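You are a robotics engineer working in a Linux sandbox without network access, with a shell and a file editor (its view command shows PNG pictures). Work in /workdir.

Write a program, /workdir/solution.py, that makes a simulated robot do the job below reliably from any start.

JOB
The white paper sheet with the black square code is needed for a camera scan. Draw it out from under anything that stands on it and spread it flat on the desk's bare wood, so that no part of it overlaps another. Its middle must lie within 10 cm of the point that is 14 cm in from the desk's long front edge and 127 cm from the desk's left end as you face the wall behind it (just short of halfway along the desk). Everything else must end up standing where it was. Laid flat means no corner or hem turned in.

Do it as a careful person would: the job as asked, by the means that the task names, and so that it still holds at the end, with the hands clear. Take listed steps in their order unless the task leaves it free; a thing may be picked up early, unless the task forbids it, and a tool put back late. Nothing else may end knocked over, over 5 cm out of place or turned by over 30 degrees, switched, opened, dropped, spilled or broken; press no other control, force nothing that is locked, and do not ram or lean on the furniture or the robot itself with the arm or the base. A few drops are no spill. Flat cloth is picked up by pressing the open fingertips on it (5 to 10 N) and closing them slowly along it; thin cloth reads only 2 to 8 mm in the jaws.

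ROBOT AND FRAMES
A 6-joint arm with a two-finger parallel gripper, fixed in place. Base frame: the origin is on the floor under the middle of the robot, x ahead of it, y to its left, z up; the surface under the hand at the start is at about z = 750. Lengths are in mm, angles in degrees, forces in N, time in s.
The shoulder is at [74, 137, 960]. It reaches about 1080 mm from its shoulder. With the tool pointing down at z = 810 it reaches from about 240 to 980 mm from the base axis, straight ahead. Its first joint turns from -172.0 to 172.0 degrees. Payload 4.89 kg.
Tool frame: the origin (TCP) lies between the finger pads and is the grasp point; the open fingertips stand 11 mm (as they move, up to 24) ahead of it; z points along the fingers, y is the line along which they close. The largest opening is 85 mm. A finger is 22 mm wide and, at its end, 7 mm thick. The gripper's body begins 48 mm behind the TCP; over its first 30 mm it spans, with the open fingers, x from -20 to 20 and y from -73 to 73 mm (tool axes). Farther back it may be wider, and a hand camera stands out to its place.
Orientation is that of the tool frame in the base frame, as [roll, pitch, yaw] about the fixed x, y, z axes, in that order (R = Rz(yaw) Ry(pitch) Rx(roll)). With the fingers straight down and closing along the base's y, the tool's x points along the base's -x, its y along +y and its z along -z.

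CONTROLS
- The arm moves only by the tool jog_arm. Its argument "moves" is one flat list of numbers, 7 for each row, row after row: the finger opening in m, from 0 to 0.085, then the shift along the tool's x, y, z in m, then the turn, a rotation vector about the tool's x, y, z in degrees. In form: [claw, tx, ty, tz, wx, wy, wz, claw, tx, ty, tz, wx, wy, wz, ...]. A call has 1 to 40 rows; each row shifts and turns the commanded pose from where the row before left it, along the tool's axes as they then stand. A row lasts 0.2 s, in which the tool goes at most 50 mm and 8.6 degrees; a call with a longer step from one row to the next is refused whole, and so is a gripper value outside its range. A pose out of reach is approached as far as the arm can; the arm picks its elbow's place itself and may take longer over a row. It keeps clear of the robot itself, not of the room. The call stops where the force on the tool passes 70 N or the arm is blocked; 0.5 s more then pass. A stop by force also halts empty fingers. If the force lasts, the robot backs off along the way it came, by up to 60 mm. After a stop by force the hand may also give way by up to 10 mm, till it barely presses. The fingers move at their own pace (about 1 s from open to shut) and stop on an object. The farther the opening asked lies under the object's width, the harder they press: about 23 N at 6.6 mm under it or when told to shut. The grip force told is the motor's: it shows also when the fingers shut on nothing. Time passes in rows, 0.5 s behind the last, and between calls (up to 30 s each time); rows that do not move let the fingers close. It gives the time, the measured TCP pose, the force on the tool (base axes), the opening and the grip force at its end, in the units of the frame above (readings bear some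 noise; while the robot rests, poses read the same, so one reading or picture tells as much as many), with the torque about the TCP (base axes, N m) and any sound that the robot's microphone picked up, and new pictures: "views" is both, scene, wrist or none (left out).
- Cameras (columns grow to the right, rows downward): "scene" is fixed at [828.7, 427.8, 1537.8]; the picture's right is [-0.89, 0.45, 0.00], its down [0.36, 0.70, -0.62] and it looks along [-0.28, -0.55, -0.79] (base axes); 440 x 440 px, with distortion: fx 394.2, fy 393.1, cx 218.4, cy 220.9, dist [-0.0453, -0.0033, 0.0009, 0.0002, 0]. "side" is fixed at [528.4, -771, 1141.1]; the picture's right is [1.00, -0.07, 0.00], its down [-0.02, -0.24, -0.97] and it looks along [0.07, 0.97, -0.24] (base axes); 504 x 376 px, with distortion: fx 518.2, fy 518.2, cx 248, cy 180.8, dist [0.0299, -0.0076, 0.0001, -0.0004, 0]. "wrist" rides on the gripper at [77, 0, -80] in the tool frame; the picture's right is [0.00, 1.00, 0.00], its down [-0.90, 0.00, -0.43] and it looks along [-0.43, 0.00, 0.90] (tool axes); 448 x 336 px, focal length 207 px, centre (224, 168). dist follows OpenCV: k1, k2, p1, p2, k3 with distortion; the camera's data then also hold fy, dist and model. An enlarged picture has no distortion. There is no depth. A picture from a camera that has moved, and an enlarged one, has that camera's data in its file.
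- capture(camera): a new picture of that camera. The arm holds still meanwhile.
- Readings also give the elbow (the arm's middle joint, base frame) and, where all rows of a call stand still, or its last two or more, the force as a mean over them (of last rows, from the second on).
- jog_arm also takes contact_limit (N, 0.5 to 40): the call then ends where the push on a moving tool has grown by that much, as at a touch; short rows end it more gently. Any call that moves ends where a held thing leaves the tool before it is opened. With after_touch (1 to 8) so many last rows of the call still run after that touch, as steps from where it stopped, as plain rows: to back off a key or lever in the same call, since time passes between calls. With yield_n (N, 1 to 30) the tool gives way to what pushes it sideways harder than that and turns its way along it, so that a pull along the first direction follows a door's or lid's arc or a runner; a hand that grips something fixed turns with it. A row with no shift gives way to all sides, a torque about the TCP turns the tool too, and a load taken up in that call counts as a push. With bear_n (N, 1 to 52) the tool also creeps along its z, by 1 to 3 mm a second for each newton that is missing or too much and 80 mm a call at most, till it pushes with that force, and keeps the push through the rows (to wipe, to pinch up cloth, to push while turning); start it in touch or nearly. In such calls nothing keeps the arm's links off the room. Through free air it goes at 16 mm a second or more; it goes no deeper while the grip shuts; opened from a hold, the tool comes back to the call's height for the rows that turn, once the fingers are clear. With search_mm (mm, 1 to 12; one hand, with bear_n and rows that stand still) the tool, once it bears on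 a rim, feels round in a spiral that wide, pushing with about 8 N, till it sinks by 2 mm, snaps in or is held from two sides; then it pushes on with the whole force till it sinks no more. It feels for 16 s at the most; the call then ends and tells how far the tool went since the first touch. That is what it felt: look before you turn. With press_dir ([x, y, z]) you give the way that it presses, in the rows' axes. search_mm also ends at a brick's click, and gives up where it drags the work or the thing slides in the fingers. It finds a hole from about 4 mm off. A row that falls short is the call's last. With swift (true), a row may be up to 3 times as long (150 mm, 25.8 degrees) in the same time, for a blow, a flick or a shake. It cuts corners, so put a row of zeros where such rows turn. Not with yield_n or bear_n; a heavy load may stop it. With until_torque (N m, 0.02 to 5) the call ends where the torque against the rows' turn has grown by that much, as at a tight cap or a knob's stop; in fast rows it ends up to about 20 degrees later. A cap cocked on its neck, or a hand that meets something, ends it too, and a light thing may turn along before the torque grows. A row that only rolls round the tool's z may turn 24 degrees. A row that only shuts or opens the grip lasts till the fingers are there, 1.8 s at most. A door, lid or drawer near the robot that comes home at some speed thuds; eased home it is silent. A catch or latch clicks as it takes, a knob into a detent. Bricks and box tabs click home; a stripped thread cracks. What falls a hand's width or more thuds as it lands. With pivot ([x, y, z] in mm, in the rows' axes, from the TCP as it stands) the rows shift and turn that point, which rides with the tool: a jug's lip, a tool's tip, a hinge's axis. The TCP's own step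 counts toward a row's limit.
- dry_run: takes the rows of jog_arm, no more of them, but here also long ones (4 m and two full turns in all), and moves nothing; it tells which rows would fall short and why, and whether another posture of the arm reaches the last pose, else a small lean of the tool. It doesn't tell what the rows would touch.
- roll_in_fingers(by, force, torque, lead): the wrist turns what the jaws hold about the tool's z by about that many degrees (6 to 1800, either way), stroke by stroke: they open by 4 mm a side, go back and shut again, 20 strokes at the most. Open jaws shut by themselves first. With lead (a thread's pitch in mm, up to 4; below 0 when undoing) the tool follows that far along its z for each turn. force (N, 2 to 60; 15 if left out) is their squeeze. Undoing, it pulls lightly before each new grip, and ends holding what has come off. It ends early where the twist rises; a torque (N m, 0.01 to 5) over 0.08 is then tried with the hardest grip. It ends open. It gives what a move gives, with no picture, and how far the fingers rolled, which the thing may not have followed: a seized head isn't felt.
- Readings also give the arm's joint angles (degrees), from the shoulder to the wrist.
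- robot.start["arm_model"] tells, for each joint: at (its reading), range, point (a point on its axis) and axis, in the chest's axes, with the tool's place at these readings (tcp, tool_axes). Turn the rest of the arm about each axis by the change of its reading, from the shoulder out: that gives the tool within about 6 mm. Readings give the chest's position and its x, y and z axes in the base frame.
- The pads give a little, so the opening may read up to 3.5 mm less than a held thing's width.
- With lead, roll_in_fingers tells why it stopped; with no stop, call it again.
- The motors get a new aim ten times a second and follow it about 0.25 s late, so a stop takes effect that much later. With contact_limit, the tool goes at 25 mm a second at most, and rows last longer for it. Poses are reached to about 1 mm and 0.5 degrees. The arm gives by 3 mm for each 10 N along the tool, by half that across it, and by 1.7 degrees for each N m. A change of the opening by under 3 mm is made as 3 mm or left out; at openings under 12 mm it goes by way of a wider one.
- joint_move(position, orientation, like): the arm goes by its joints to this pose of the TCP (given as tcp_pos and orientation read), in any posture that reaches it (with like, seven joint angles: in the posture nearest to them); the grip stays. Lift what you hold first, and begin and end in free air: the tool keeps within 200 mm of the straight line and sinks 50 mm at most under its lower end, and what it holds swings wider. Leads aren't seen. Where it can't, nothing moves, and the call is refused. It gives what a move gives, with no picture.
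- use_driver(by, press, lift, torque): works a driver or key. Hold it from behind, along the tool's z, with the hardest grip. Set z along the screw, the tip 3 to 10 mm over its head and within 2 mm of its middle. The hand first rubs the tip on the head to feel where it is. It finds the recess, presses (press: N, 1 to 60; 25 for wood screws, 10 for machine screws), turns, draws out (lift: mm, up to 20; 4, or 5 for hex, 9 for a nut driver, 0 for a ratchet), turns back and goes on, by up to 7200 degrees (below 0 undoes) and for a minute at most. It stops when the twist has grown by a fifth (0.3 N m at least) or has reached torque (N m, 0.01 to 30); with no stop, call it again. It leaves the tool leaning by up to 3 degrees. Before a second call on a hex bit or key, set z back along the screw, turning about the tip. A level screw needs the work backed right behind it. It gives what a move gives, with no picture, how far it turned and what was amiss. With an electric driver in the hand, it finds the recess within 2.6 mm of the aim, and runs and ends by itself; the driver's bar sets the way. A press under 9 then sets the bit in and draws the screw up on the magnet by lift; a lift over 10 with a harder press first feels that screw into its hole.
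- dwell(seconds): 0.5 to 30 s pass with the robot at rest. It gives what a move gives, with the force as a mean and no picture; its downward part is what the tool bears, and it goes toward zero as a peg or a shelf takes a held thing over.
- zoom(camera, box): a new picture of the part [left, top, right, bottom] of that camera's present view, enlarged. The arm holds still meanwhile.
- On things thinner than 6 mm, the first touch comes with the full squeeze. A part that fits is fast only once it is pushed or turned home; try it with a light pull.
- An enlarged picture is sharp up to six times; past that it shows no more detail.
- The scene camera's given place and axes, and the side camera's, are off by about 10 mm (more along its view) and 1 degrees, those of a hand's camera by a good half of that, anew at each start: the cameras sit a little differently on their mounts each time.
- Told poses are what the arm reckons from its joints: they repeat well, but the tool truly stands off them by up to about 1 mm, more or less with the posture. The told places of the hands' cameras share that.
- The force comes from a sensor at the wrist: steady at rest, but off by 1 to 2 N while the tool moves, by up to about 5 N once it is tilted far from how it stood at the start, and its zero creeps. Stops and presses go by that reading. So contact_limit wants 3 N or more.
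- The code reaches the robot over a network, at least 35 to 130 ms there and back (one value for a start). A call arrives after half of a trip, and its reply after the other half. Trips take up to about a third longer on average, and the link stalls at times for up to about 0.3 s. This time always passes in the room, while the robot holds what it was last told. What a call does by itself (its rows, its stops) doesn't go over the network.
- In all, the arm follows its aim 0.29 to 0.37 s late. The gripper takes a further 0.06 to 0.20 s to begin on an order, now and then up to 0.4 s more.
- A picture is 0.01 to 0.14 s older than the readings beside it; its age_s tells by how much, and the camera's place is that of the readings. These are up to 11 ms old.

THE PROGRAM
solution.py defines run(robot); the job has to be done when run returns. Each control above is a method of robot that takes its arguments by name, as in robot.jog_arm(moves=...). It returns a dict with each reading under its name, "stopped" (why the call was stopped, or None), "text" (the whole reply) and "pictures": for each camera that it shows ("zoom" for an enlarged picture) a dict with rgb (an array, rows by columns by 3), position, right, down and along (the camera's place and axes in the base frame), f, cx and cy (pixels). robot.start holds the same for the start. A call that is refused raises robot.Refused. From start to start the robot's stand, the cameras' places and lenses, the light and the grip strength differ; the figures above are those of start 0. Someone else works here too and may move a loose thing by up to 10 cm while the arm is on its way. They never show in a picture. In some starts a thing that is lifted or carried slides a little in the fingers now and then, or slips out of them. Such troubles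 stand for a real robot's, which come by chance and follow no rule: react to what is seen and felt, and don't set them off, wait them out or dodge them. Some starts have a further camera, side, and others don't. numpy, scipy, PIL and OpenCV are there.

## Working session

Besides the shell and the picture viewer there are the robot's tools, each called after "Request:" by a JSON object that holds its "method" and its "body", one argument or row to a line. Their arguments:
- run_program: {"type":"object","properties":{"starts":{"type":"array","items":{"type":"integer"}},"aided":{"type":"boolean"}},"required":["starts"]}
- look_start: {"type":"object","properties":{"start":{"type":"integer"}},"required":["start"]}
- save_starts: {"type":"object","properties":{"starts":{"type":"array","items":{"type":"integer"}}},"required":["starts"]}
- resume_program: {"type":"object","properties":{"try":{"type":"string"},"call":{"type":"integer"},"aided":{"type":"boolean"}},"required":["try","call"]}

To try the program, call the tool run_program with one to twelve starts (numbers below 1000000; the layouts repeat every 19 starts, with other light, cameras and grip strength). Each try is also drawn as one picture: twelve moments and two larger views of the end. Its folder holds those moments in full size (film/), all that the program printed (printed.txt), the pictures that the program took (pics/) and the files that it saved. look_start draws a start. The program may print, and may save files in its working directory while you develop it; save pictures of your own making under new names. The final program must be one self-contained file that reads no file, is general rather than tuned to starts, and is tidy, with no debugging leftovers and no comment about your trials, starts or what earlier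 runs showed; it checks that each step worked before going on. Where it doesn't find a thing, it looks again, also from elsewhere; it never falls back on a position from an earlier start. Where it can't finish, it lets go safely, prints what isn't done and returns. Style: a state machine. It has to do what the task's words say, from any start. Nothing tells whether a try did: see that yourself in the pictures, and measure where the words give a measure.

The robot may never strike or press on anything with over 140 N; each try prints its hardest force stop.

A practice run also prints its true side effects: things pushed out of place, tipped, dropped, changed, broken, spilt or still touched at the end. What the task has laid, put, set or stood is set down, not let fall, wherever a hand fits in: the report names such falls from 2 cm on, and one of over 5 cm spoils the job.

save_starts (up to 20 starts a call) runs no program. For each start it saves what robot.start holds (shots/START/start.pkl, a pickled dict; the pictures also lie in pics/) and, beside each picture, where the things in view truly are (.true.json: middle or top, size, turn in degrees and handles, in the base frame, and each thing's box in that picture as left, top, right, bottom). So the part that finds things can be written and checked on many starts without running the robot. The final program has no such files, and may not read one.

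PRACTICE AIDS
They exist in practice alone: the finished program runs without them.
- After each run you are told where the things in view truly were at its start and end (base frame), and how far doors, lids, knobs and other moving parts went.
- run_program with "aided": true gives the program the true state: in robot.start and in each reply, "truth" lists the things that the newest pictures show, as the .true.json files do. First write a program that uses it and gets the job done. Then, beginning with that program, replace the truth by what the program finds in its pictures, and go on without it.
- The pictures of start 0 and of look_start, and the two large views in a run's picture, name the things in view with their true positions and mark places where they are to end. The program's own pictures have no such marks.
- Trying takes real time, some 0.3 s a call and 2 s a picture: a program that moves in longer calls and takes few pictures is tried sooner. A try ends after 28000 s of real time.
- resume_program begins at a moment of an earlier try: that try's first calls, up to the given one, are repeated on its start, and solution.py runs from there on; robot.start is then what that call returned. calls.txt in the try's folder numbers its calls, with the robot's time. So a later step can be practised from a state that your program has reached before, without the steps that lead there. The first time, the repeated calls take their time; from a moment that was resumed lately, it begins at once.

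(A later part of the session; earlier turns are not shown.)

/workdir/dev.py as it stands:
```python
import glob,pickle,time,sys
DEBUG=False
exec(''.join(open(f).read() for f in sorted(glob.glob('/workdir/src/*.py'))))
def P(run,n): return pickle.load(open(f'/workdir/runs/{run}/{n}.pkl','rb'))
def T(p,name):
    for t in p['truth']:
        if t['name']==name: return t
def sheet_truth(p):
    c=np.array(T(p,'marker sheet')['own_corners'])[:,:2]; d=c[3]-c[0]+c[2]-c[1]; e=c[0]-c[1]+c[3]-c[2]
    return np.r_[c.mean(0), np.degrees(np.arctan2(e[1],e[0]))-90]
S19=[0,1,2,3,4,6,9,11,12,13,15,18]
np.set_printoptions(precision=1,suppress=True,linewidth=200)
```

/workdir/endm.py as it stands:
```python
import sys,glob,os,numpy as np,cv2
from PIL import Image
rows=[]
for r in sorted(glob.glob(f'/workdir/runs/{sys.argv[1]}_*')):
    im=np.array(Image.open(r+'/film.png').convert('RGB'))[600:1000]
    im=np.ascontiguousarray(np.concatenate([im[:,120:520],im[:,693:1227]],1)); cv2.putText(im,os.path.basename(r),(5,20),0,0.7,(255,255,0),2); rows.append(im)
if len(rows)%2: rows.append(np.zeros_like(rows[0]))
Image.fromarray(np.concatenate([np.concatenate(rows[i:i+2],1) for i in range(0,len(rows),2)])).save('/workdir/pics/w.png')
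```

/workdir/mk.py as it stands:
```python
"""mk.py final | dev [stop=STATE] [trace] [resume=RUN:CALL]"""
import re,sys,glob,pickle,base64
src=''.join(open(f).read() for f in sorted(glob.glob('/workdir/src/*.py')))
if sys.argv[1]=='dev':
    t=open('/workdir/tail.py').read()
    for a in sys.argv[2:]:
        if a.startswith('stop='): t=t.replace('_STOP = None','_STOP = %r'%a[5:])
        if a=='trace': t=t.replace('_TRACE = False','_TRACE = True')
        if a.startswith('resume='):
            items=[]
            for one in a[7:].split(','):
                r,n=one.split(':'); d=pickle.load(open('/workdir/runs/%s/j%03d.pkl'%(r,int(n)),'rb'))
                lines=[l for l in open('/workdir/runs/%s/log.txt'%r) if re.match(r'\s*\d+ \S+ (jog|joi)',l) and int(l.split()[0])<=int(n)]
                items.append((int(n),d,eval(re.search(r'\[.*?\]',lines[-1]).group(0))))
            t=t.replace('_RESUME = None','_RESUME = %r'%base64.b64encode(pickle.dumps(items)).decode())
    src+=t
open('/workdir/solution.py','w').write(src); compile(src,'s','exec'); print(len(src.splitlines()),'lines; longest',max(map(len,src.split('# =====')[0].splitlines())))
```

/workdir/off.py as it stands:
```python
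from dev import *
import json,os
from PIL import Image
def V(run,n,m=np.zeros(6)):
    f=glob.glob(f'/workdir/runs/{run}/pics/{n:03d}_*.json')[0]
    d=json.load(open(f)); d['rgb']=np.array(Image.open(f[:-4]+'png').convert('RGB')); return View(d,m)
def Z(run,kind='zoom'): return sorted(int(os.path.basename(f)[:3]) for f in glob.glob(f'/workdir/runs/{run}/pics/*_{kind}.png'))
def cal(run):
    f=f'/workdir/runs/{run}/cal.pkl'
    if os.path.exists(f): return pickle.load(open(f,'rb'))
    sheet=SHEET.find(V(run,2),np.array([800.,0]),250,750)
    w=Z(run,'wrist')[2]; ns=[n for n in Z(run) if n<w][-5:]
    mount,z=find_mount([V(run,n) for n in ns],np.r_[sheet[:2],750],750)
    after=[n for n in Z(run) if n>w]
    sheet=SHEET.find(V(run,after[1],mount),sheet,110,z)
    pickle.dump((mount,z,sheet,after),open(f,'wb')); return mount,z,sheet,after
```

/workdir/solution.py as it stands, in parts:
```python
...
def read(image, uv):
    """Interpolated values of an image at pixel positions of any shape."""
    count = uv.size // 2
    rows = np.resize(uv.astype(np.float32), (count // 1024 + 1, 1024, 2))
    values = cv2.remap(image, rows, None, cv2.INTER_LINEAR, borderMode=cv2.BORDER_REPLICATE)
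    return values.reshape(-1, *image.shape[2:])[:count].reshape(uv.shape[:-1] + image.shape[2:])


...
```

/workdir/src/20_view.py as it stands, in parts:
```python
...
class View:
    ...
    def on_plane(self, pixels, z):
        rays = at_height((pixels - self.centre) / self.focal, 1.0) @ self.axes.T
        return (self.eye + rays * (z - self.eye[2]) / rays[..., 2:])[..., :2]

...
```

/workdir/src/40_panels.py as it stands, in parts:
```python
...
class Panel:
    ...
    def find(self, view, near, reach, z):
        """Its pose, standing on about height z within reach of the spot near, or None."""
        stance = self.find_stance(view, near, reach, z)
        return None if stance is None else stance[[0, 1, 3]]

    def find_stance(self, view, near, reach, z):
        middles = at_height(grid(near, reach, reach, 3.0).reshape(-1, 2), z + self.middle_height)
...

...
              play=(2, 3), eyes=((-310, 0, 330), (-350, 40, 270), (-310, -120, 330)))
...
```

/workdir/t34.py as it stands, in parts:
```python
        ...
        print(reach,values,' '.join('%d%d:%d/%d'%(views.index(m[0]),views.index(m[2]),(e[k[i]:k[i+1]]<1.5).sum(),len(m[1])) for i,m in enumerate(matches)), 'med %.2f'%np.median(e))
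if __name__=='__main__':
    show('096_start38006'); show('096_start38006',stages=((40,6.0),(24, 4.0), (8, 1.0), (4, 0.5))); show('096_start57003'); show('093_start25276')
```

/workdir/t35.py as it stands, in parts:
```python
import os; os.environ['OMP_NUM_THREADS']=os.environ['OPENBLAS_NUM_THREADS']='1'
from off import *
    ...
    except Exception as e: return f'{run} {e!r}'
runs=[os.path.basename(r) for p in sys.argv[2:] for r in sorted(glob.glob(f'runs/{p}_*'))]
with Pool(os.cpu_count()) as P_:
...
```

```bash
cd /workdir; rm -f runs/*/cal.pkl; cat > t36.py <<'E'
import os; os.environ['OMP_NUM_THREADS']=os.environ['OPENBLAS_NUM_THREADS']='1'
from off import *
from multiprocessing import Pool
cv2.setNumThreads(1)
def one(run):
    mount,z,sheet,after=cal(run); out=[]; home=sheet[:2]+[21,109]; t0=time.time(); k=0
    for n in after:
        v=V(run,n,mount)
        d=v.on_plane(np.array([[223.5,167.5]]),z)[0]-v.told_eye[:2]
        if abs(v.focal[0]/207-1.8)>0.05 and abs(v.focal[0]/207-3)>0.1 or np.hypot(*(d-[320,150]))>70 or v.told_eye[2]<1000: continue
        near=v.on_plane(np.array([[223.5,167.5]]),z)[0]; k+=1
        s=RECEIVER.find_stance(v,near,110,z)
        out.append('%d:'%n+('None' if s is None else '%.0f,%.0f y%.0f t%.0f'%(*(s[:2]-home),s[3],s[4])))
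    return run[2:].replace('_start',':')+' '+' | '.join(out)+' %.1fs'%((time.time()-t0)/max(k,1))
if __name__=='__main__':
    run='096_start38006'; mount,z,sheet,after=cal(run)
    for k,n in enumerate(after[2:5]): print(n,PHONE.find(V(run,n,mount),sheet,150+40*k,z),RECEIVER.find(V(run,n,mount),sheet,150+40*k,z))
    run='096_start57003'; mount,z,sheet,after=cal(run)
    for k,n in enumerate((227,230,232,234,236,238,240,242,244)): print(n,RECEIVER.find_stance(V(run,n,mount),np.array([887,186.]),110+40*(k%3),z))
    runs=[os.path.basename(r) for p in sys.argv[1:] for r in sorted(glob.glob(f'runs/{p}_*'))]
    with Pool(2) as P_:
        for l in P_.imap(one,runs): print(l,flush=True)
E
time timeout 400 python t36.py 087 093 095 096 069 070 | cut -c1-260
```

```text
28 [927.8  24.3  -2.8] [938.8 170.9   0.9]
30 [925.1  24.8  -1.8] [938.4 170.3   1.2]
33 [925.3  21.9  -2.7] [938.6 170.3   1.1]
227 [871.3 190.7 793.  -42.7  88.9]
230 [871.9 191.4 793.  -42.4  89.1]
232 None
234 [872.3 191.9 793.  -42.6  89. ]
236 [871.8 191.5 793.  -42.6  89.1]
238 None
240 [871.8 191.8 793.  -42.5  88.9]
242 [871.6 191.3 793.  -42.5  89.2]
244 None
7:10496 31:1,-0 y1 t73 | 33:2,0 y0 t74 | 242:-127,5 y-4 t73 | 259:2,12 y0 t79 | 271:-50,22 y-42 t78 | 285:4,1 y0 t79 | 289:5,2 y0 t79 | 291:4,2 y0 t80 | 302:8,1 y0 t74 | 401:9,1 y0 t74 | 403:9,1 y0 t74 1.1s
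7:11551 31:2,1 y1 t73 | 33:1,-0 y1 t74 | 198:-127,6 y-2 t73 | 215:3,15 y1 t76 | 227:-51,19 y-38 t73 | 242:4,3 y1 t74 | 254:-36,11 y-30 t73 | 258:-36,11 y-30 t73 | 269:2,-5 y-2 t73 | 271:2,-5 y-2 t74 | 332:2,-5 y-2 t73 | 334:2,-5 y-2 t74 1.1s
7:12604 30:None | 33:0,-0 y1 t76 | 191:-132,6 y-1 t75 | 209:5,13 y1 t75 | 222:-32,17 y-29 t74 | 226:-32,18 y-29 t74 | 237:3,2 y-3 t75 | 239:3,2 y-3 t76 | 300:4,2 y-3 t75 | 302:4,2 y-3 t76 1.1s
7:13659 30:1,-0 y1 t73 | 33:1,1 y1 t74 | 198:-127,4 y-1 t73 | 215:5,12 y1 t73 | 227:-24,14 y-22 t73 | 232:-24,14 y-22 t73 | 243:3,2 y-3 t73 | 245:3,3 y-4 t75 | 369:3,3 y-4 t73 | 371:3,3 y-4 t75 1.1s
7:8388 30:None | 33:1,2 y1 t75 | 198:-128,4 y-1 t74 | 216:1,14 y2 t81 | 228:-51,28 y-43 t80 | 243:1,3 y1 t81 | 247:2,4 y1 t81 | 249:2,4 y1 t82 | 260:6,4 y1 t75 | 325:6,4 y1 t74 | 327:7,4 y1 t76 1.1s
7:9443 30:-0,1 y1 t74 | 33:1,2 y1 t75 | 189:-126,7 y-2 t74 | 206:2,14 y1 t80 | 219:-50,26 y-41 t79 | 233:4,5 y1 t80 | 237:4,5 y1 t80 | 239:3,5 y1 t81 | 250:7,4 y1 t76 | 311:9,5 y1 t74 | 313:9,5 y1 t75 1.0s
3:20001 32:2,1 y1 t73 | 35:1,-0 y1 t74 | 201:-126,4 y-2 t73 | 218:1,14 y1 t80 | 230:-52,25 y-42 t80 | 245:-6,3 y1 t90 | 249:-5,3 y1 t90 | 251:-6,3 y1 t91 | 262:7,3 y1 t74 | 343:8,3 y1 t73 | 345:7,3 y1 t75 1.1s
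3:21056 30:0,-16 y1 t73 | 33:1,2 y1 t74 | 190:-129,5 y-1 t73 | 207:1,15 y1 t77 | 220:-59,18 y-40 t76 | 234:2,-1 y2 t76 | 238:3,-1 y2 t76 | 240:3,-1 y2 t77 | 251:5,-1 y2 t74 | 312:7,-0 y2 t72 | 314:6,-1 y2 t74 1.0s
3:22111 30:None | 33:0,-0 y1 t76 | 190:-129,5 y-2 t75 | 209:3,13 y1 t79 | 221:-40,21 y-36 t74 | 235:6,5 y-1 t75 | 239:6,5 y-1 t75 | 241:7,6 y-1 t76 | 303:7,6 y-1 t75 | 305:6,6 y-1 t76 1.1s
3:23166 30:2,-18 y1 t72 | 33:1,0 y1 t74 | 190:-124,5 y-3 t72 | 208:2,14 y1 t78 | 220:-62,15 y-41 t78 | 235:4,-4 y2 t78 | 247:-43,4 y-30 t72 | 262:6,-6 y3 t73 | 266:7,-6 y3 t72 | 268:6,-6 y3 t74 | 329:6,-6 y3 t73 | 331:6,-6 y3 t74 1.1s
3:24221 30:None | 33:2,2 y0 t75 | 198:-127,6 y-2 t74 | 215:-1,13 y1 t80 | 227:-73,2 y-32 t79 | 243:5,4 y5 t80 | 255:-40,10 y-29 t73 | 268:2,0 y0 t74 | 272:3,0 y0 t74 | 274:3,0 y1 t75 | 335:3,0 y0 t74 | 337:3,0 y1 t75 1.1s
3:25276 30:1,-0 y1 t74 | 33:1,1 y1 t75 | 232:7,-2 y13 t75 | 242:14,1 y6 t74 | 244:14,1 y6 t75 1.1s
5:26331 30:4,3 y1 t74 | 33:3,2 y0 t74 | 197:-125,4 y-3 t74 | 214:4,15 y1 t80 | 226:-27,19 y-25 t79 | 231:-27,19 y-24 t79 | 242:5,5 y-4 t74 | 244:5,5 y-4 t75 | 305:5,5 y-4 t74 | 307:5,5 y-4 t75 1.1s
5:27386 30:1,-0 y1 t73 | 33:1,-0 y1 t75 | 198:-128,4 y-1 t73 | 216:5,13 y1 t74 | 228:-56,11 y-34 t73 | 243:5,-1 y2 t74 | 247:5,-1 y2 t74 | 249:5,-1 y2 t75 | 311:5,-1 y2 t74 | 313:5,-1 y2 t75 1.1s
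5:28442 30:0,-1 y1 t75 | 33:1,-1 y1 t76 | 190:-129,6 y-2 t75 | 209:1,13 y1 t79 | 221:-50,22 y-40 t76 | 236:2,3 y-0 t76 | 240:2,3 y-0 t76 | 242:2,3 y-0 t77 | 303:2,3 y-0 t76 | 305:2,3 y-0 t77 1.0s
5:30496 30:2,1 y1 t73 | 33:1,0 y1 t74 | 191:-128,6 y-2 t73 | 209:2,13 y1 t78 | 222:-44,24 y-38 t77 | 236:3,6 y-1 t78 | 240:2,6 y-1 t77 | 242:2,6 y-1 t79 | 253:6,6 y-1 t75 | 314:6,6 y-1 t73 | 316:5,6 y-1 t75 1.0s
5:31551 30:-1,-1 y1 t74 | 33:0,-0 y1 t75 | 190:-128,4 y-2 t74 | 207:1,12 y1 t75 | 220:-46,19 y-37 t73 | 234:4,4 y0 t74 | 238:4,4 y0 t74 | 240:4,4 y1 t75 | 301:3,4 y0 t74 | 303:4,4 y0 t76 1.0s
5:32606 30:2,1 y1 t73 | 33:2,0 y1 t74 | 190:-127,7 y-1 t73 | 207:6,15 y1 t73 | 220:-32,20 y-29 t72 | 224:-33,20 y-29 t72 | 235:5,3 y-3 t73 | 237:5,3 y-3 t74 | 298:5,3 y-3 t73 | 300:5,3 y-3 t74 1.0s
6:38006  0.1s
6:47500 30:1,-1 y1 t74 | 33:1,0 y1 t75 | 218:-130,5 y-2 t74 | 236:6,14 y1 t73 | 248:-40,21 y-35 t73 | 261:6,5 y-1 t74 | 266:7,6 y-1 t74 | 268:7,6 y-1 t74 | 329:7,6 y-1 t73 | 331:7,6 y-1 t74 1.0s
6:57003 30:2,-18 y1 t73 | 33:1,-0 y0 t74 | 197:-126,3 y-4 t73 | 215:-4,12 y1 t89 | 227:-65,20 y-43 t89 | 234:-65,21 y-43 t89 | 240:-65,21 y-43 t89 | 247:-65,20 y-43 t89 | 253:-65,21 y-43 t89 | 259:-64,21 y-42 t89 | 266:-64,21 y-43 t89 | 272:-65,20 y-43 t89 | 2
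6:66509 30:None | 33:2,0 y1 t74 | 198:-125,6 y-1 t73 | 215:4,14 y1 t77 | 227:-68,5 y-32 t77 | 243:8,6 y5 t76 | 255:-16,4 y-10 t73 | 259:-16,5 y-10 t72 | 269:2,3 y1 t73 | 271:2,3 y1 t73 | 351:2,3 y1 t73 | 353:2,3 y1 t74 1.0s
6:76012 30:-1,-1 y1 t76 | 33:0,0 y1 t77 | 218:-131,5 y-2 t76 | 236:2,13 y1 t78 | 248:-43,21 y-36 t74 | 262:3,6 y-1 t76 | 267:3,5 y-1 t76 | 269:5,6 y-1 t76 | 330:3,6 y-1 t76 | 332:3,6 y-1 t76 1.1s
6:85517 30:-0,-0 y1 t74 | 33:0,1 y1 t75 | 190:-127,5 y-2 t74 | 207:0,13 y1 t81 | 220:-73,8 y-40 t81 | 235:3,5 y5 t81 | 247:-42,9 y-27 t73 | 261:5,2 y2 t74 | 273:-14,3 y-15 t74 | 277:-14,3 y-15 t73 | 287:2,-1 y-3 t74 | 289:2,-1 y-3 t75 | 350:2,-1 y-3 t74 | 352:
9:1001 30:None | 33:1,-0 y1 t75 | 180:-125,6 y-2 t73 | 197:2,13 y1 t78 | 210:-50,24 y-41 t78 | 224:2,3 y1 t78 | 228:3,3 y1 t78 | 230:3,3 y1 t79 | 241:5,3 y1 t74 | 328:6,3 y1 t73 | 330:6,3 y1 t74 1.1s
9:2052 30:-1,-0 y1 t74 | 33:-0,0 y1 t76 | 181:-125,6 y-1 t74 | 199:0,14 y2 t79 | 211:-51,22 y-40 t77 | 225:1,3 y1 t77 | 229:1,3 y1 t77 | 231:2,4 y1 t78 | 242:4,3 y1 t75 | 322:4,3 y1 t75 | 324:3,3 y1 t75 1.1s
9:3107 30:2,0 y1 t73 | 33:1,1 y1 t74 | 200:-125,6 y-1 t73 | 217:4,15 y1 t74 | 230:-40,23 y-36 t72 | 244:5,7 y-1 t73 | 248:7,7 y-1 t73 | 250:6,8 y-1 t74 | 311:7,7 y-1 t73 | 313:6,7 y-1 t74 1.1s
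9:4160 30:-1,-1 y1 t73 | 33:-0,0 y1 t75 | 181:-128,2 y-2 t74 | 199:0,13 y1 t78 | 211:-68,9 y-38 t78 | 226:4,1 y4 t78 | 230:4,1 y4 t78 | 233:4,1 y4 t79 | 243:7,1 y4 t75 | 305:8,2 y4 t74 | 307:8,2 y4 t74 1.1s
9:5219 30:0,-0 y1 t74 | 33:0,0 y1 t75 | 204:-125,6 y1 t74 | 221:1,13 y1 t76 | 233:-43,21 y-36 t73 | 248:3,6 y-1 t74 | 252:3,6 y-1 t74 | 254:3,6 y-1 t75 | 335:3,5 y-1 t74 | 337:3,6 y-1 t75 1.0s
9:6274 30:0,-1 y1 t72 | 33:1,1 y1 t74 | 201:-124,4 y-2 t72 | 219:5,11 y1 t73 | 231:-38,19 y-34 t72 | 244:5,4 y-2 t72 | 248:7,4 y-2 t72 | 250:5,4 y-2 t74 | 312:6,4 y-2 t72 | 314:6,4 y-2 t74 1.0s
0:140498 30:1,-0 y1 t74 | 33:1,0 y1 t75 | 196:-128,6 y-2 t74 | 214:3,14 y1 t78 | 226:-41,23 y-36 t75 | 240:6,6 y-1 t73 | 244:7,6 y-1 t74 | 246:6,6 y-1 t75 | 308:7,6 y-1 t74 | 310:7,6 y-1 t75 1.0s
0:18386 30:1,-0 y1 t72 | 33:1,0 y1 t74 | 272:-126,3 y-1 t72 | 289:3,13 y2 t72 | 301:-31,17 y-25 t72 | 305:-31,17 y-25 t72 | 316:2,2 y-1 t72 | 318:2,2 y-1 t74 | 420:2,2 y-1 t72 | 422:2,3 y-1 t74 1.0s
0:29441 30:0,-18 y1 t74 | 33:1,0 y1 t75 | 180:-126,6 y-2 t74 | 198:-0,14 y1 t80 | 210:-70,14 y-43 t80 | 225:2,-1 y3 t80 | 237:-63,0 y-22 t73 | 253:8,1 y5 t74 | 265:-35,8 y-29 t73 | 269:-34,8 y-29 t73 | 280:1,-7 y-3 t73 | 282:2,-7 y-3 t74 | 343:2,-7 y-3 t74 | 3
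0:351555 30:1,-1 y1 t74 | 33:0,-1 y1 t75 | 181:-128,6 y-2 t74 | 199:5,13 y1 t77 | 211:-44,19 y-38 t73 | 225:6,2 y-0 t74 | 229:6,2 y-0 t74 | 231:6,2 y-0 t75 | 293:6,2 y-0 t74 | 295:6,2 y-0 t76 1.0s
0:7333 30:None | 33:1,1 y1 t75 | 200:-125,6 y-1 t74 | 218:3,15 y1 t77 | 230:-45,21 y-37 t73 | 245:4,4 y1 t74 | 249:6,5 y1 t74 | 251:5,5 y1 t75 | 330:6,5 y1 t74 | 332:None 1.0s
0:862610 30:2,1 y1 t72 | 33:2,1 y1 t73 | 225:-126,6 y-1 t72 | 242:5,14 y1 t72 | 254:-24,16 y-22 t71 | 258:-24,15 y-22 t72 | 269:4,4 y-3 t71 | 271:5,4 y-3 t74 | 332:5,4 y-3 t72 | 335:5,4 y-3 t73 1.0s
real	4m53.013s
user	8m51.185s
sys	0m3.583s
```

```bash
cd /workdir && python mk.py final && cp -r src old/src_097 && wc -l solution.py && ls src && python -c "import ast;ast.parse(open('solution.py').read());print('ok')" && diff -r old/src_095 src | head -150
```

```text
1288 lines; longest 113
1288 solution.py
00_head.py
10_geometry.py
20_view.py
25_desk.py
30_sheet.py
40_panels.py
45_wires.py
60_hand.py
70_job.py
ok
diff -r old/src_095/20_view.py src/20_view.py
75c75
<     spots = at_height(grid(middle, 150, 220, 1.0), z)
---
>     spots = at_height(grid(middle, 140 + reach, 210 + reach, 1.0), z)
103,104c103,104
<     """The camera's mounting error and the mat's height that make the views agree, or None."""
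<     def misfit(values):
---
>     """The camera's mounting error and the mat's height that make every two of the views agree, or None."""
>     def misfits(values):
107,108c107
<         return np.concatenate([a.on_plane(here, values[6]) - b.on_plane(there, values[6])
<                                for a, here, b, there in matches])
---
>         return [a.on_plane(here, values[6]) - b.on_plane(there, values[6]) for a, here, b, there in matches]
113c112
<     for reach, scale in ((24, 4.0), (8, 1.0), (4, 0.5)):
---
>     for reach, scale in ((64, 16.0), (32, 6.0), (16, 2.0), (8, 1.0), (4, 0.5)):
115c114
<         if len(matches) < len(views):
---
>         if len(matches) < len(views) * (len(views) - 1) / 2:
117c116
<         values = least_squares(lambda v: np.r_[misfit(v).ravel(), v[:3] / 10, v[3:6]],
---
>         values = least_squares(lambda v: np.r_[np.concatenate(misfits(v)).ravel(), v[:3] / 10, v[3:6]],
119,120c118,119
<         errors = np.linalg.norm(misfit(values), axis=1)
<     if (errors < 1.5).sum() < 80 or np.median(errors) > 1.5:
---
>         close = [np.linalg.norm(misfit, axis=1) < 1.5 for misfit in misfits(values)]
>     if any(pair.sum() < 12 or pair.mean() < 0.5 for pair in close):
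diff -r old/src_095/40_panels.py src/40_panels.py
8a9
>     tilts are those at which it may stand, the first with its stand wide open.
13,15c14,17
<     def __init__(self, name, size, tilt, lit, play, eyes):
<         self.name, self.size, self.tilt, self.lit, self.play, self.eyes = name, size, tilt, lit, play, eyes
<         self.middle_height = abs(turn('y', 90 - tilt)[2]) @ size / 2
---
>     def __init__(self, name, size, tilts, lit, play, eyes):
>         self.name, self.size, self.tilts, self.lit, self.play, self.eyes = name, size, tilts, lit, play, eyes
>         self.tilt = tilts[0]
>         self.middle_height = abs(turn('y', 90 - self.tilt)[2]) @ size / 2
45c47
<         return self.search(view, middles, [(yaw, self.tilt) for yaw in range(-48, 49, 8)])
---
>         return self.search(view, middles, [(yaw, tilt) for yaw in range(-56, 49, 8) for tilt in self.tilts])
104c106
< PHONE = Panel('phone', (8, 72, 152), 77, lit=[(0, 0.5, 32.2, 66.3, 0.55), (0, 59.1, 32.2, 7.7, 1.0)],
---
> PHONE = Panel('phone', (8, 72, 152), (77,), lit=[(0, 0.5, 32.2, 66.3, 0.55), (0, 59.1, 32.2, 7.7, 1.0)],
106,107c108,109
< RECEIVER = Panel('receiver', (15, 141, 79), 73, lit=[(0.5, -3.5, 48, 28, 1.0)], play=(0.1, 3),
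<                  eyes=((-320, -150, 330), (-350, -100, 270), (-250, -180, 400)))
---
> RECEIVER = Panel('receiver', (15, 141, 79), (73, 87), lit=[(0.5, -3.5, 48, 28, 1.0)], play=(0.1, 3),
>                  eyes=((-320, -150, 330), (-350, -100, 270), (-430, -70, 300)))
diff -r old/src_095/70_job.py src/70_job.py
28c28
<          State.LAY_SHEET: [State.FREE_SHEET, State.RETURN_RECEIVER], State.RETURN_PHONE: [State.NOTE_PLACES]}
---
>          State.LAY_SHEET: [State.DRAW_SHEET, State.RETURN_RECEIVER], State.RETURN_PHONE: [State.NOTE_PLACES]}
431a432,433
>             if State.FREE_SHEET in self.undone:
>                 raise Setback('the receiver still stands on the sheet')
432a435
>         self.undone.pop(State.FREE_SHEET, None)
```

Request:
{"method": "run_program", "body": {
  "starts": [90001,91056,92111,93166,94221,95276]
}}

```text
start 90001: the program ran to its end; ended at 487 s after 270 calls; force stops 0; side effects: none; picture: runs/097_start90001/film.png
truly, at the start (base frame, mm): marker sheet middle [917.0, 13.0, 753.0], its own corners [[877.0, 190.0, 753.0], [763.0, -84.0, 753.0], [957.0, -165.0, 753.0], [1071.0, 109.0, 754.0]], 100% lying open; desk front strip top [600.0, -370.0, 750.0], turned -90.0 degrees
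truly, at the end (base frame, mm): marker sheet middle [613.0, -77.0, 750.0], its own corners [[507.0, 71.0, 751.0], [509.0, -226.0, 750.0], [719.0, -225.0, 750.0], [717.0, 72.0, 750.0]], 100% lying open; desk front strip top [600.0, -370.0, 750.0], turned -90.0 degrees; lock nut middle [856.0, -156.0, 877.0], turned -90.0 degrees; aisle side propeller middle [850.0, -140.0, 870.0], turned -90.0 degrees; aisle side small motor middle [856.0, -156.0, 857.0], turned to -0.0 degrees (shut 0.0, open 360.0); phone middle [939.0, -16.0, 828.0], turned -94.0 degrees; inner whip aerial middle [965.0, 86.0, 874.0], turned to -0.3 degrees (shut 0.0, open 75.0); receiver power button middle [942.0, 66.0, 825.0], slid to -0.0 (shut 0.0, open 1.0); receiver search button middle [938.0, 66.0, 811.0], slid to -0.0 (shut 0.0, open 1.0); receiver band button middle [934.0, 66.0, 798.0], slid to -0.0 (shut 0.0, open 1.0); receiver channel button middle [930.0, 66.0, 784.0], slid to -0.0 (shut 0.0, open 1.0); propeller nut middle [1034.0, 14.0, 911.0], turned -90.0 degrees; outer whip aerial middle [966.0, 163.0, 877.0], turned to -0.3 degrees (shut 0.0, open 75.0); receiver record button middle [926.0, 66.0, 770.0], slid to -0.0 (shut 0.0, open 1.0); cream flight battery middle [983.0, -141.0, 881.0], turned -90.0 degrees; phone stand middle [974.0, -18.0, 784.0], turned to 44.0 degrees (shut 0.0, open 44.0)
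truly, parts that move: aisle side small motor turns from 0 (shut) to 360 (open) degrees: 0 at the start, 0 to 0 on the way, -0 at the end; battery strap turns from 0 (shut) to 150 (open) degrees: -0 at the start, -0 to -0 on the way, -0 at the end; receiver power button slides from 0 (shut) to 1 (open) mm: -0 at the start, -0 to -0 on the way, -0 at the end; receiver search button slides from 0 (shut) to 1 (open) mm: -0 at the start, -0 to -0 on the way, -0 at the end; receiver band button slides from 0 (shut) to 1 (open) mm: -0 at the start, -0 to -0 on the way, -0 at the end; outer small motor turns from 0 (shut) to 360 (open) degrees: -0 at the start, -0 to -0 on the way, 0 at the end; phone stand turns from 0 (shut) to 44 (open) degrees: 44 at the start, 43.7 to 44 on the way, 44 at the end; inner whip aerial turns from 0 (shut) to 75 (open) degrees: -0 at the start, -0.3 to -0 on the way, -0.3 at the end
Done: the sheet lies flat in its place and the other things are back where they were.

start 91056: the program ran to its end; ended at 569 s after 325 calls; force stops 0; side effects: none; picture: runs/097_start91056/film.png
truly, at the start (base frame, mm): marker sheet middle [917.0, 13.0, 753.0], its own corners [[877.0, 190.0, 753.0], [763.0, -84.0, 753.0], [957.0, -165.0, 753.0], [1071.0, 110.0, 754.0]], 100% lying open; desk front strip top [600.0, -370.0, 750.0], turned -90.0 degrees
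truly, at the end (base frame, mm): marker sheet middle [612.0, -84.0, 750.0], its own corners [[507.0, 64.0, 750.0], [507.0, -233.0, 750.0], [717.0, -233.0, 750.0], [717.0, 64.0, 750.0]], 100% lying open; desk front strip top [600.0, -370.0, 750.0], turned -90.0 degrees; lock nut middle [856.0, -156.0, 877.0], turned -90.0 degrees; aisle side propeller middle [850.0, -140.0, 870.0], turned -90.0 degrees; aisle side small motor middle [856.0, -156.0, 857.0], turned to 0.0 degrees (shut 0.0, open 360.0); phone middle [938.0, -18.0, 828.0], turned -93.0 degrees; inner whip aerial middle [965.0, 81.0, 874.0], turned to -0.3 degrees (shut 0.0, open 75.0); receiver power button middle [943.0, 60.0, 825.0], slid to -0.0 (shut 0.0, open 1.0); receiver search button middle [939.0, 60.0, 811.0], slid to -0.0 (shut 0.0, open 1.0); receiver band button middle [935.0, 60.0, 798.0], slid to -0.0 (shut 0.0, open 1.0); receiver channel button middle [931.0, 60.0, 784.0], slid to -0.0 (shut 0.0, open 1.0); propeller nut middle [1034.0, 14.0, 911.0], turned -90.0 degrees; outer whip aerial middle [964.0, 158.0, 877.0], turned to -0.4 degrees (shut 0.0, open 75.0); receiver record button middle [926.0, 60.0, 770.0], slid to -0.0 (shut 0.0, open 1.0); cream flight battery middle [984.0, -140.0, 881.0], turned -90.0 degrees; phone stand middle [973.0, -19.0, 784.0], turned to 44.0 degrees (shut 0.0, open 44.0)
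truly, parts that move: aisle side small motor turns from 0 (shut) to 360 (open) degrees: 0 at the start, 0 to 0 on the way, 0 at the end; battery strap turns from 0 (shut) to 150 (open) degrees: -0 at the start, -0 to -0 on the way, -0 at the end; outer small motor turns from 0 (shut) to 360 (open) degrees: -0 at the start, -0 to -0 on the way, 0 at the end; phone stand turns from 0 (shut) to 44 (open) degrees: 44 at the start, 43.8 to 44 on the way, 44 at the end; inner whip aerial turns from 0 (shut) to 75 (open) degrees: -0 at the start, -0.3 to -0 on the way, -0.3 at the end; receiver power button slides from 0 (shut) to 1 (open) mm: -0 at the start, -0 to -0 on the way, -0 at the end; receiver search button slides from 0 (shut) to 1 (open) mm: -0 at the start, -0 to -0 on the way, -0 at the end; receiver band button slides from 0 (shut) to 1 (open) mm: -0 at the start, -0 to -0 on the way, -0 at the end
The phone has slipped; taking a new hold.
The phone has slipped; taking a new hold.
Done: the sheet lies flat in its place and the other things are back where they were.

start 92111: the program ran to its end; ended at 458 s after 267 calls; force stops 0; side effects: none; picture: runs/097_start92111/film.png
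truly, at the start (base frame, mm): marker sheet middle [917.0, 13.0, 753.0], its own corners [[877.0, 190.0, 753.0], [763.0, -84.0, 753.0], [957.0, -165.0, 753.0], [1071.0, 109.0, 754.0]], 100% lying open; desk front strip top [600.0, -370.0, 750.0], turned -90.0 degrees; aisle side propeller middle [851.0, -140.0, 870.0], turned -90.0 degrees; aisle side small motor middle [857.0, -156.0, 857.0], turned to 0.0 degrees (shut 0.0, open 360.0); outer propeller middle [947.0, -343.0, 870.0], turned -90.0 degrees; phone middle [930.0, -26.0, 828.0], turned -93.0 degrees; outer small motor middle [959.0, -333.0, 857.0], turned to -0.0 degrees (shut 0.0, open 360.0)
truly, at the end (base frame, mm): marker sheet middle [618.0, -76.0, 750.0], its own corners [[512.0, 72.0, 750.0], [514.0, -225.0, 750.0], [724.0, -224.0, 750.0], [722.0, 73.0, 750.0]], 100% lying open; desk front strip top [600.0, -370.0, 750.0], turned -90.0 degrees; lock nut middle [856.0, -156.0, 877.0], turned -90.0 degrees; aisle side propeller middle [850.0, -140.0, 870.0], turned -90.0 degrees; aisle side small motor middle [856.0, -156.0, 857.0], turned to -0.0 degrees (shut 0.0, open 360.0); phone middle [936.0, -16.0, 828.0], turned -93.0 degrees; inner whip aerial middle [960.0, 82.0, 874.0], turned to -0.3 degrees (shut 0.0, open 75.0); receiver power button middle [937.0, 63.0, 825.0], slid to -0.0 (shut 0.0, open 1.0); receiver search button middle [932.0, 63.0, 811.0], slid to -0.0 (shut 0.0, open 1.0); receiver band button middle [928.0, 63.0, 798.0], slid to -0.0 (shut 0.0, open 1.0); receiver channel button middle [924.0, 64.0, 784.0], slid to -0.0 (shut 0.0, open 1.0); propeller nut middle [1034.0, 14.0, 911.0], turned -90.0 degrees; outer whip aerial middle [964.0, 159.0, 877.0], turned to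 -0.3 degrees (shut 0.0, open 75.0); receiver record button middle [920.0, 64.0, 770.0], slid to -0.0 (shut 0.0, open 1.0); phone stand middle [970.0, -18.0, 784.0], turned to 43.7 degrees (shut 0.0, open 44.0); cream flight battery middle [984.0, -141.0, 881.0], turned -90.0 degrees
truly, parts that move: aisle side small motor turns from 0 (shut) to 360 (open) degrees: 0 at the start, 0 to 0 on the way, -0 at the end; outer small motor turns from 0 (shut) to 360 (open) degrees: -0 at the start, -0 to -0 on the way, 0 at the end; battery strap turns from 0 (shut) to 150 (open) degrees: -0 at the start, -0 to -0 on the way, -0 at the end; phone stand turns from 0 (shut) to 44 (open) degrees: 44 at the start, 43.6 to 44 on the way, 43.7 at the end; inner whip aerial turns from 0 (shut) to 75 (open) degrees: -0 at the start, -0.3 to -0 on the way, -0.3 at the end; receiver power button slides from 0 (shut) to 1 (open) mm: -0 at the start, -0 to -0 on the way, -0 at the end; receiver search button slides from 0 (shut) to 1 (open) mm: -0 at the start, -0 to -0 on the way, -0 at the end; receiver band button slides from 0 (shut) to 1 (open) mm: -0 at the start, -0 to -0 on the way, -0 at the end
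Done: the sheet lies flat in its place and the other things are back where they were.

start 93166: the program ran to its end; ended at 506 s after 307 calls; force stops 0; side effects: none; picture: runs/097_start93166/film.png
truly, at the start (base frame, mm): marker sheet middle [917.0, 63.0, 753.0], its own corners [[877.0, 240.0, 753.0], [763.0, -34.0, 753.0], [957.0, -115.0, 753.0], [1071.0, 160.0, 754.0]], 100% lying open; desk front strip top [600.0, -320.0, 750.0], turned -90.0 degrees
truly, at the end (base frame, mm): marker sheet middle [615.0, -32.0, 750.0], its own corners [[509.0, 116.0, 750.0], [511.0, -181.0, 750.0], [721.0, -179.0, 750.0], [719.0, 118.0, 750.0]], 100% lying open; desk front strip top [600.0, -320.0, 750.0], turned -90.0 degrees; lock nut middle [856.0, -106.0, 877.0], turned -90.0 degrees; aisle side propeller middle [850.0, -90.0, 870.0], turned -90.0 degrees; aisle side small motor middle [856.0, -106.0, 857.0], turned to 0.0 degrees (shut 0.0, open 360.0); phone middle [937.0, 33.0, 828.0], turned -93.0 degrees; inner whip aerial middle [967.0, 143.0, 874.0], turned to -0.2 degrees (shut 0.0, open 75.0); receiver power button middle [945.0, 123.0, 825.0], slid to -0.0 (shut 0.0, open 1.0); receiver search button middle [941.0, 123.0, 811.0], slid to -0.0 (shut 0.0, open 1.0); receiver band button middle [937.0, 122.0, 798.0], slid to -0.0 (shut 0.0, open 1.0); propeller nut middle [1034.0, 64.0, 911.0], turned -90.0 degrees; receiver channel button middle [933.0, 122.0, 784.0], slid to -0.0 (shut 0.0, open 1.0); outer whip aerial middle [966.0, 220.0, 877.0], turned to -0.2 degrees (shut 0.0, open 75.0); receiver record button middle [929.0, 122.0, 770.0], slid to -0.0 (shut 0.0, open 1.0); cream flight battery middle [984.0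, -90.0, 881.0], turned -90.0 degrees; phone stand middle [972.0, 31.0, 784.0], turned to 43.8 degrees (shut 0.0, open 44.0)
truly, parts that move: aisle side small motor turns from 0 (shut) to 360 (open) degrees: 0 at the start, 0 to 0 on the way, 0 at the end; battery strap turns from 0 (shut) to 150 (open) degrees: -0 at the start, -0 to -0 on the way, -0 at the end; receiver power button slides from 0 (shut) to 1 (open) mm: -0 at the start, -0 to -0 on the way, -0 at the end; receiver search button slides from 0 (shut) to 1 (open) mm: -0 at the start, -0 to -0 on the way, -0 at the end; outer small motor turns from 0 (shut) to 360 (open) degrees: -0 at the start, -0 to -0 on the way, 0 at the end; phone stand turns from 0 (shut) to 44 (open) degrees: 44 at the start, 43.8 to 44 on the way, 43.8 at the end; inner whip aerial turns from 0 (shut) to 75 (open) degrees: -0 at the start, -0.2 to -0 on the way, -0.2 at the end; receiver channel button slides from 0 (shut) to 1 (open) mm: -0 at the start, -0 to -0 on the way, -0 at the end
The phone has slipped; taking a new hold.
Done: the sheet lies flat in its place and the other things are back where they were.

start 94221: the program ran to its end; ended at 557 s after 327 calls; force stops 0; side effects: none; picture: runs/097_start94221/film.png
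truly, at the start (base frame, mm): marker sheet middle [917.0, 63.0, 753.0], its own corners [[877.0, 240.0, 753.0], [763.0, -34.0, 753.0], [957.0, -115.0, 753.0], [1071.0, 160.0, 754.0]], 100% lying open; desk front strip top [600.0, -320.0, 750.0], turned -90.0 degrees; flight pack middle [760.0, -532.0, 768.0], turned -97.0 degrees; lock nut middle [857.0, -106.0, 877.0], turned -90.0 degrees; aisle side propeller middle [851.0, -90.0, 870.0], turned -90.0 degrees; aisle side small motor middle [857.0, -106.0, 857.0], turned to 0.0 degrees (shut 0.0, open 360.0); orange pack plus lead middle [758.0, -616.0, 761.0]; orange pack minus lead middle [765.0, -614.0, 761.0]
truly, at the end (base frame, mm): marker sheet middle [613.0, -30.0, 750.0], its own corners [[505.0, 116.0, 750.0], [511.0, -181.0, 750.0], [721.0, -177.0, 750.0], [715.0, 120.0, 750.0]], 100% lying open; desk front strip top [600.0, -320.0, 750.0], turned -90.0 degrees; lock nut middle [856.0, -106.0, 877.0], turned -90.0 degrees; aisle side propeller middle [850.0, -90.0, 870.0], turned -90.0 degrees; aisle side small motor middle [856.0, -106.0, 857.0], turned to 0.0 degrees (shut 0.0, open 360.0); phone middle [935.0, 33.0, 828.0], turned -92.0 degrees; inner whip aerial middle [961.0, 132.0, 874.0], turned to -0.3 degrees (shut 0.0, open 75.0); receiver power button middle [938.0, 113.0, 825.0], slid to -0.0 (shut 0.0, open 1.0); receiver search button middle [934.0, 113.0, 811.0], slid to -0.0 (shut 0.0, open 1.0); receiver band button middle [929.0, 113.0, 798.0], slid to -0.0 (shut 0.0, open 1.0); receiver channel button middle [925.0, 114.0, 784.0], slid to -0.0 (shut 0.0, open 1.0); propeller nut middle [1034.0, 64.0, 911.0], turned -90.0 degrees; outer whip aerial middle [964.0, 209.0, 877.0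], turned to -0.3 degrees (shut 0.0, open 75.0); receiver record button middle [921.0, 114.0, 770.0], slid to -0.0 (shut 0.0, open 1.0); phone stand middle [970.0, 32.0, 784.0], turned to 44.0 degrees (shut 0.0, open 44.0); cream flight battery middle [983.0, -90.0, 881.0], turned -90.0 degrees
truly, parts that move: aisle side small motor turns from 0 (shut) to 360 (open) degrees: 0 at the start, 0 to 0 on the way, 0 at the end; battery strap turns from 0 (shut) to 150 (open) degrees: -0 at the start, -0 to -0 on the way, -0 at the end; receiver power button slides from 0 (shut) to 1 (open) mm: -0 at the start, -0 to -0 on the way, -0 at the end; receiver search button slides from 0 (shut) to 1 (open) mm: -0 at the start, -0 to -0 on the way, -0 at the end; receiver band button slides from 0 (shut) to 1 (open) mm: -0 at the start, -0 to -0 on the way, -0 at the end; phone stand turns from 0 (shut) to 44 (open) degrees: 44 at the start, 43.8 to 44 on the way, 44 at the end; receiver channel button slides from 0 (shut) to 1 (open) mm: -0 at the start, -0 to -0 on the way, -0 at the end; inner whip aerial turns from 0 (shut) to 75 (open) degrees: -0 at the start, -0.3 to -0 on the way, -0.3 at the end
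The phone has slipped; taking a new hold.
The phone has slipped; taking a new hold.
Done: the sheet lies flat in its place and the other things are back where they were.

start 95276: the program ran to its end; ended at 571 s after 346 calls; force stops 0; side effects: none; picture: runs/097_start95276/film.png
truly, at the start (base frame, mm): marker sheet middle [917.0, -37.0, 753.0], its own corners [[877.0, 140.0, 753.0], [763.0, -134.0, 753.0], [957.0, -215.0, 753.0], [1071.0, 60.0, 754.0]], 100% lying open; desk front strip top [600.0, -420.0, 750.0], turned -90.0 degrees
truly, at the end (base frame, mm): marker sheet middle [608.0, -126.0, 750.0], its own corners [[502.0, 22.0, 750.0], [505.0, -275.0, 750.0], [715.0, -273.0, 750.0], [712.0, 24.0, 750.0]], 100% lying open; desk front strip top [600.0, -420.0, 750.0], turned -90.0 degrees; lock nut middle [856.0, -206.0, 877.0], turned -90.0 degrees; aisle side propeller middle [850.0, -190.0, 870.0], turned -90.0 degrees; aisle side small motor middle [856.0, -206.0, 857.0], turned to -0.0 degrees (shut 0.0, open 360.0); phone middle [943.0, -67.0, 828.0], turned -94.0 degrees; inner whip aerial middle [969.0, 35.0, 874.0], turned to -0.3 degrees (shut 0.0, open 75.0); receiver power button middle [947.0, 15.0, 825.0], slid to -0.0 (shut 0.0, open 1.0); receiver search button middle [943.0, 15.0, 811.0], slid to -0.0 (shut 0.0, open 1.0); receiver band button middle [938.0, 15.0, 798.0], slid to -0.0 (shut 0.0, open 1.0); propeller nut middle [1034.0, -36.0, 911.0], turned -90.0 degrees; receiver channel button middle [934.0, 15.0, 784.0], slid to -0.0 (shut 0.0, open 1.0); outer whip aerial middle [970.0, 112.0, 877.0], turned to -0.3 degrees (shut 0.0, open 75.0); receiver record button middle [930.0, 15.0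, 770.0], slid to -0.0 (shut 0.0, open 1.0); cream flight battery middle [983.0, -190.0, 881.0], turned -90.0 degrees; inner heavy motor middle [1034.0, -36.0, 864.0], turned to -0.0 degrees (shut 0.0, open 360.0)
truly, parts that move: aisle side small motor turns from 0 (shut) to 360 (open) degrees: 0 at the start, 0 to 0 on the way, -0 at the end; battery strap turns from 0 (shut) to 150 (open) degrees: -0 at the start, -0 to -0 on the way, -0 at the end; inner whip aerial turns from 0 (shut) to 75 (open) degrees: -0 at the start, -0.3 to -0 on the way, -0.3 at the end; phone stand turns from 0 (shut) to 44 (open) degrees: 44 at the start, 43.6 to 44 on the way, 44 at the end; outer small motor turns from 0 (shut) to 360 (open) degrees: -0 at the start, -0 to -0 on the way, -0 at the end; receiver power button slides from 0 (shut) to 1 (open) mm: -0 at the start, -0 to -0 on the way, -0 at the end; receiver search button slides from 0 (shut) to 1 (open) mm: -0 at the start, -0 to -0 on the way, -0 at the end; receiver band button slides from 0 (shut) to 1 (open) mm: -0 at the start, -0 to -0 on the way, -0 at the end
Setback in laying the sheet flat in its place: the sheet does not lie open on bare wood.
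Setback in laying the sheet flat in its place: the sheet does not lie open on bare wood.
Setback in laying the sheet flat in its place: the sheet does not lie open on bare wood.
Setback in laying the sheet flat in its place: the sheet does not lie open on bare wood.
Setback in laying the sheet flat in its place: the sheet does not lie open on bare wood.
Setback in laying the sheet flat in its place: the sheet does not lie open on bare wood.
Not done: laying the sheet flat in its place (the sheet does not lie open on bare wood).
```

```bash
cd /workdir && python endm.py 097 && cat runs/097_start95276/printed.txt && tail -90 runs/097_start95276/calls.txt | cut -c1-170 && ls runs/097_start95276/pics | tail -30
```

```text
Setback in laying the sheet flat in its place: the sheet does not lie open on bare wood.
Setback in laying the sheet flat in its place: the sheet does not lie open on bare wood.
Setback in laying the sheet flat in its place: the sheet does not lie open on bare wood.
Setback in laying the sheet flat in its place: the sheet does not lie open on bare wood.
Setback in laying the sheet flat in its place: the sheet does not lie open on bare wood.
Setback in laying the sheet flat in its place: the sheet does not lie open on bare wood.
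Not done: laying the sheet flat in its place (the sheet does not lie open on bare wood).
257 437.9 s zoom
258 438.9 s jog_arm
259 439.0 s zoom
260 441.1 s jog_arm
261 443.2 s jog_arm
262 445.2 s jog_arm
263 446.6 s jog_arm
264 447.5 s jog_arm
265 448.8 s jog_arm
266 450.5 s jog_arm
267 452.2 s jog_arm
268 452.2 s zoom
269 453.4 s jog_arm
270 453.8 s zoom
271 455.7 s jog_arm
272 457.8 s jog_arm
273 459.9 s jog_arm
274 461.2 s jog_arm
275 462.1 s jog_arm
276 463.4 s jog_arm
277 465.1 s jog_arm
278 466.8 s jog_arm
279 466.9 s zoom
280 468.1 s jog_arm
281 468.2 s zoom
282 470.3 s jog_arm
283 472.4 s jog_arm
284 474.5 s jog_arm
285 475.8 s jog_arm
286 476.7 s jog_arm
287 478.0 s jog_arm
288 479.9 s jog_arm
289 481.6 s jog_arm
290 481.6 s zoom
291 482.9 s jog_arm
292 482.9 s zoom
293 485.0 s jog_arm
294 487.1 s jog_arm
295 489.2 s jog_arm
296 490.5 s jog_arm
297 491.4 s jog_arm
298 492.7 s jog_arm
299 494.4 s jog_arm
300 497.2 s jog_arm
301 497.3 s zoom
302 499.9 s jog_arm
303 503.6 s joint_move
304 505.9 s jog_arm
305 505.9 s zoom
306 508.4 s jog_arm
307 508.5 s zoom
308 514.8 s jog_arm
309 516.2 s jog_arm
310 516.4 s capture
311 517.5 s jog_arm
312 517.6 s capture
313 518.8 s jog_arm
314 518.9 s capture
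315 523.1 s jog_arm
316 523.2 s capture
317 527.4 s jog_arm
318 527.5 s capture
319 531.7 s jog_arm
320 531.8 s capture
321 536.0 s jog_arm
322 536.1 s capture
323 539.9 s jog_arm
324 540.0 s capture
325 543.8 s jog_arm
326 543.8 s capture
327 547.6 s jog_arm
328 547.7 s capture
329 549.3 s jog_arm
330 549.4 s capture
331 550.4 s jog_arm
332 551.8 s jog_arm
333 551.9 s capture
334 553.3 s jog_arm
335 555.2 s jog_arm
336 556.9 s jog_arm
337 557.8 s jog_arm
338 557.9 s zoom
339 560.9 s jog_arm
340 564.5 s joint_move
341 567.1 s jog_arm
342 567.2 s zoom
343 569.2 s jog_arm
344 569.2 s zoom
345 570.9 s jog_arm
346 571.0 s zoom
355_wrist.json
355_wrist.png
357_wrist.json
357_wrist.png
359_wrist.json
359_wrist.png
361_wrist.json
361_wrist.png
363_wrist.json
363_wrist.png
365_wrist.json
365_wrist.png
367_wrist.json
367_wrist.png
369_wrist.json
369_wrist.png
372_wrist.json
372_wrist.png
374_wrist.json
374_wrist.png
377_wrist.json
377_wrist.png
382_zoom.json
382_zoom.png
386_zoom.json
386_zoom.png
388_zoom.json
388_zoom.png
390_zoom.json
390_zoom.png
```

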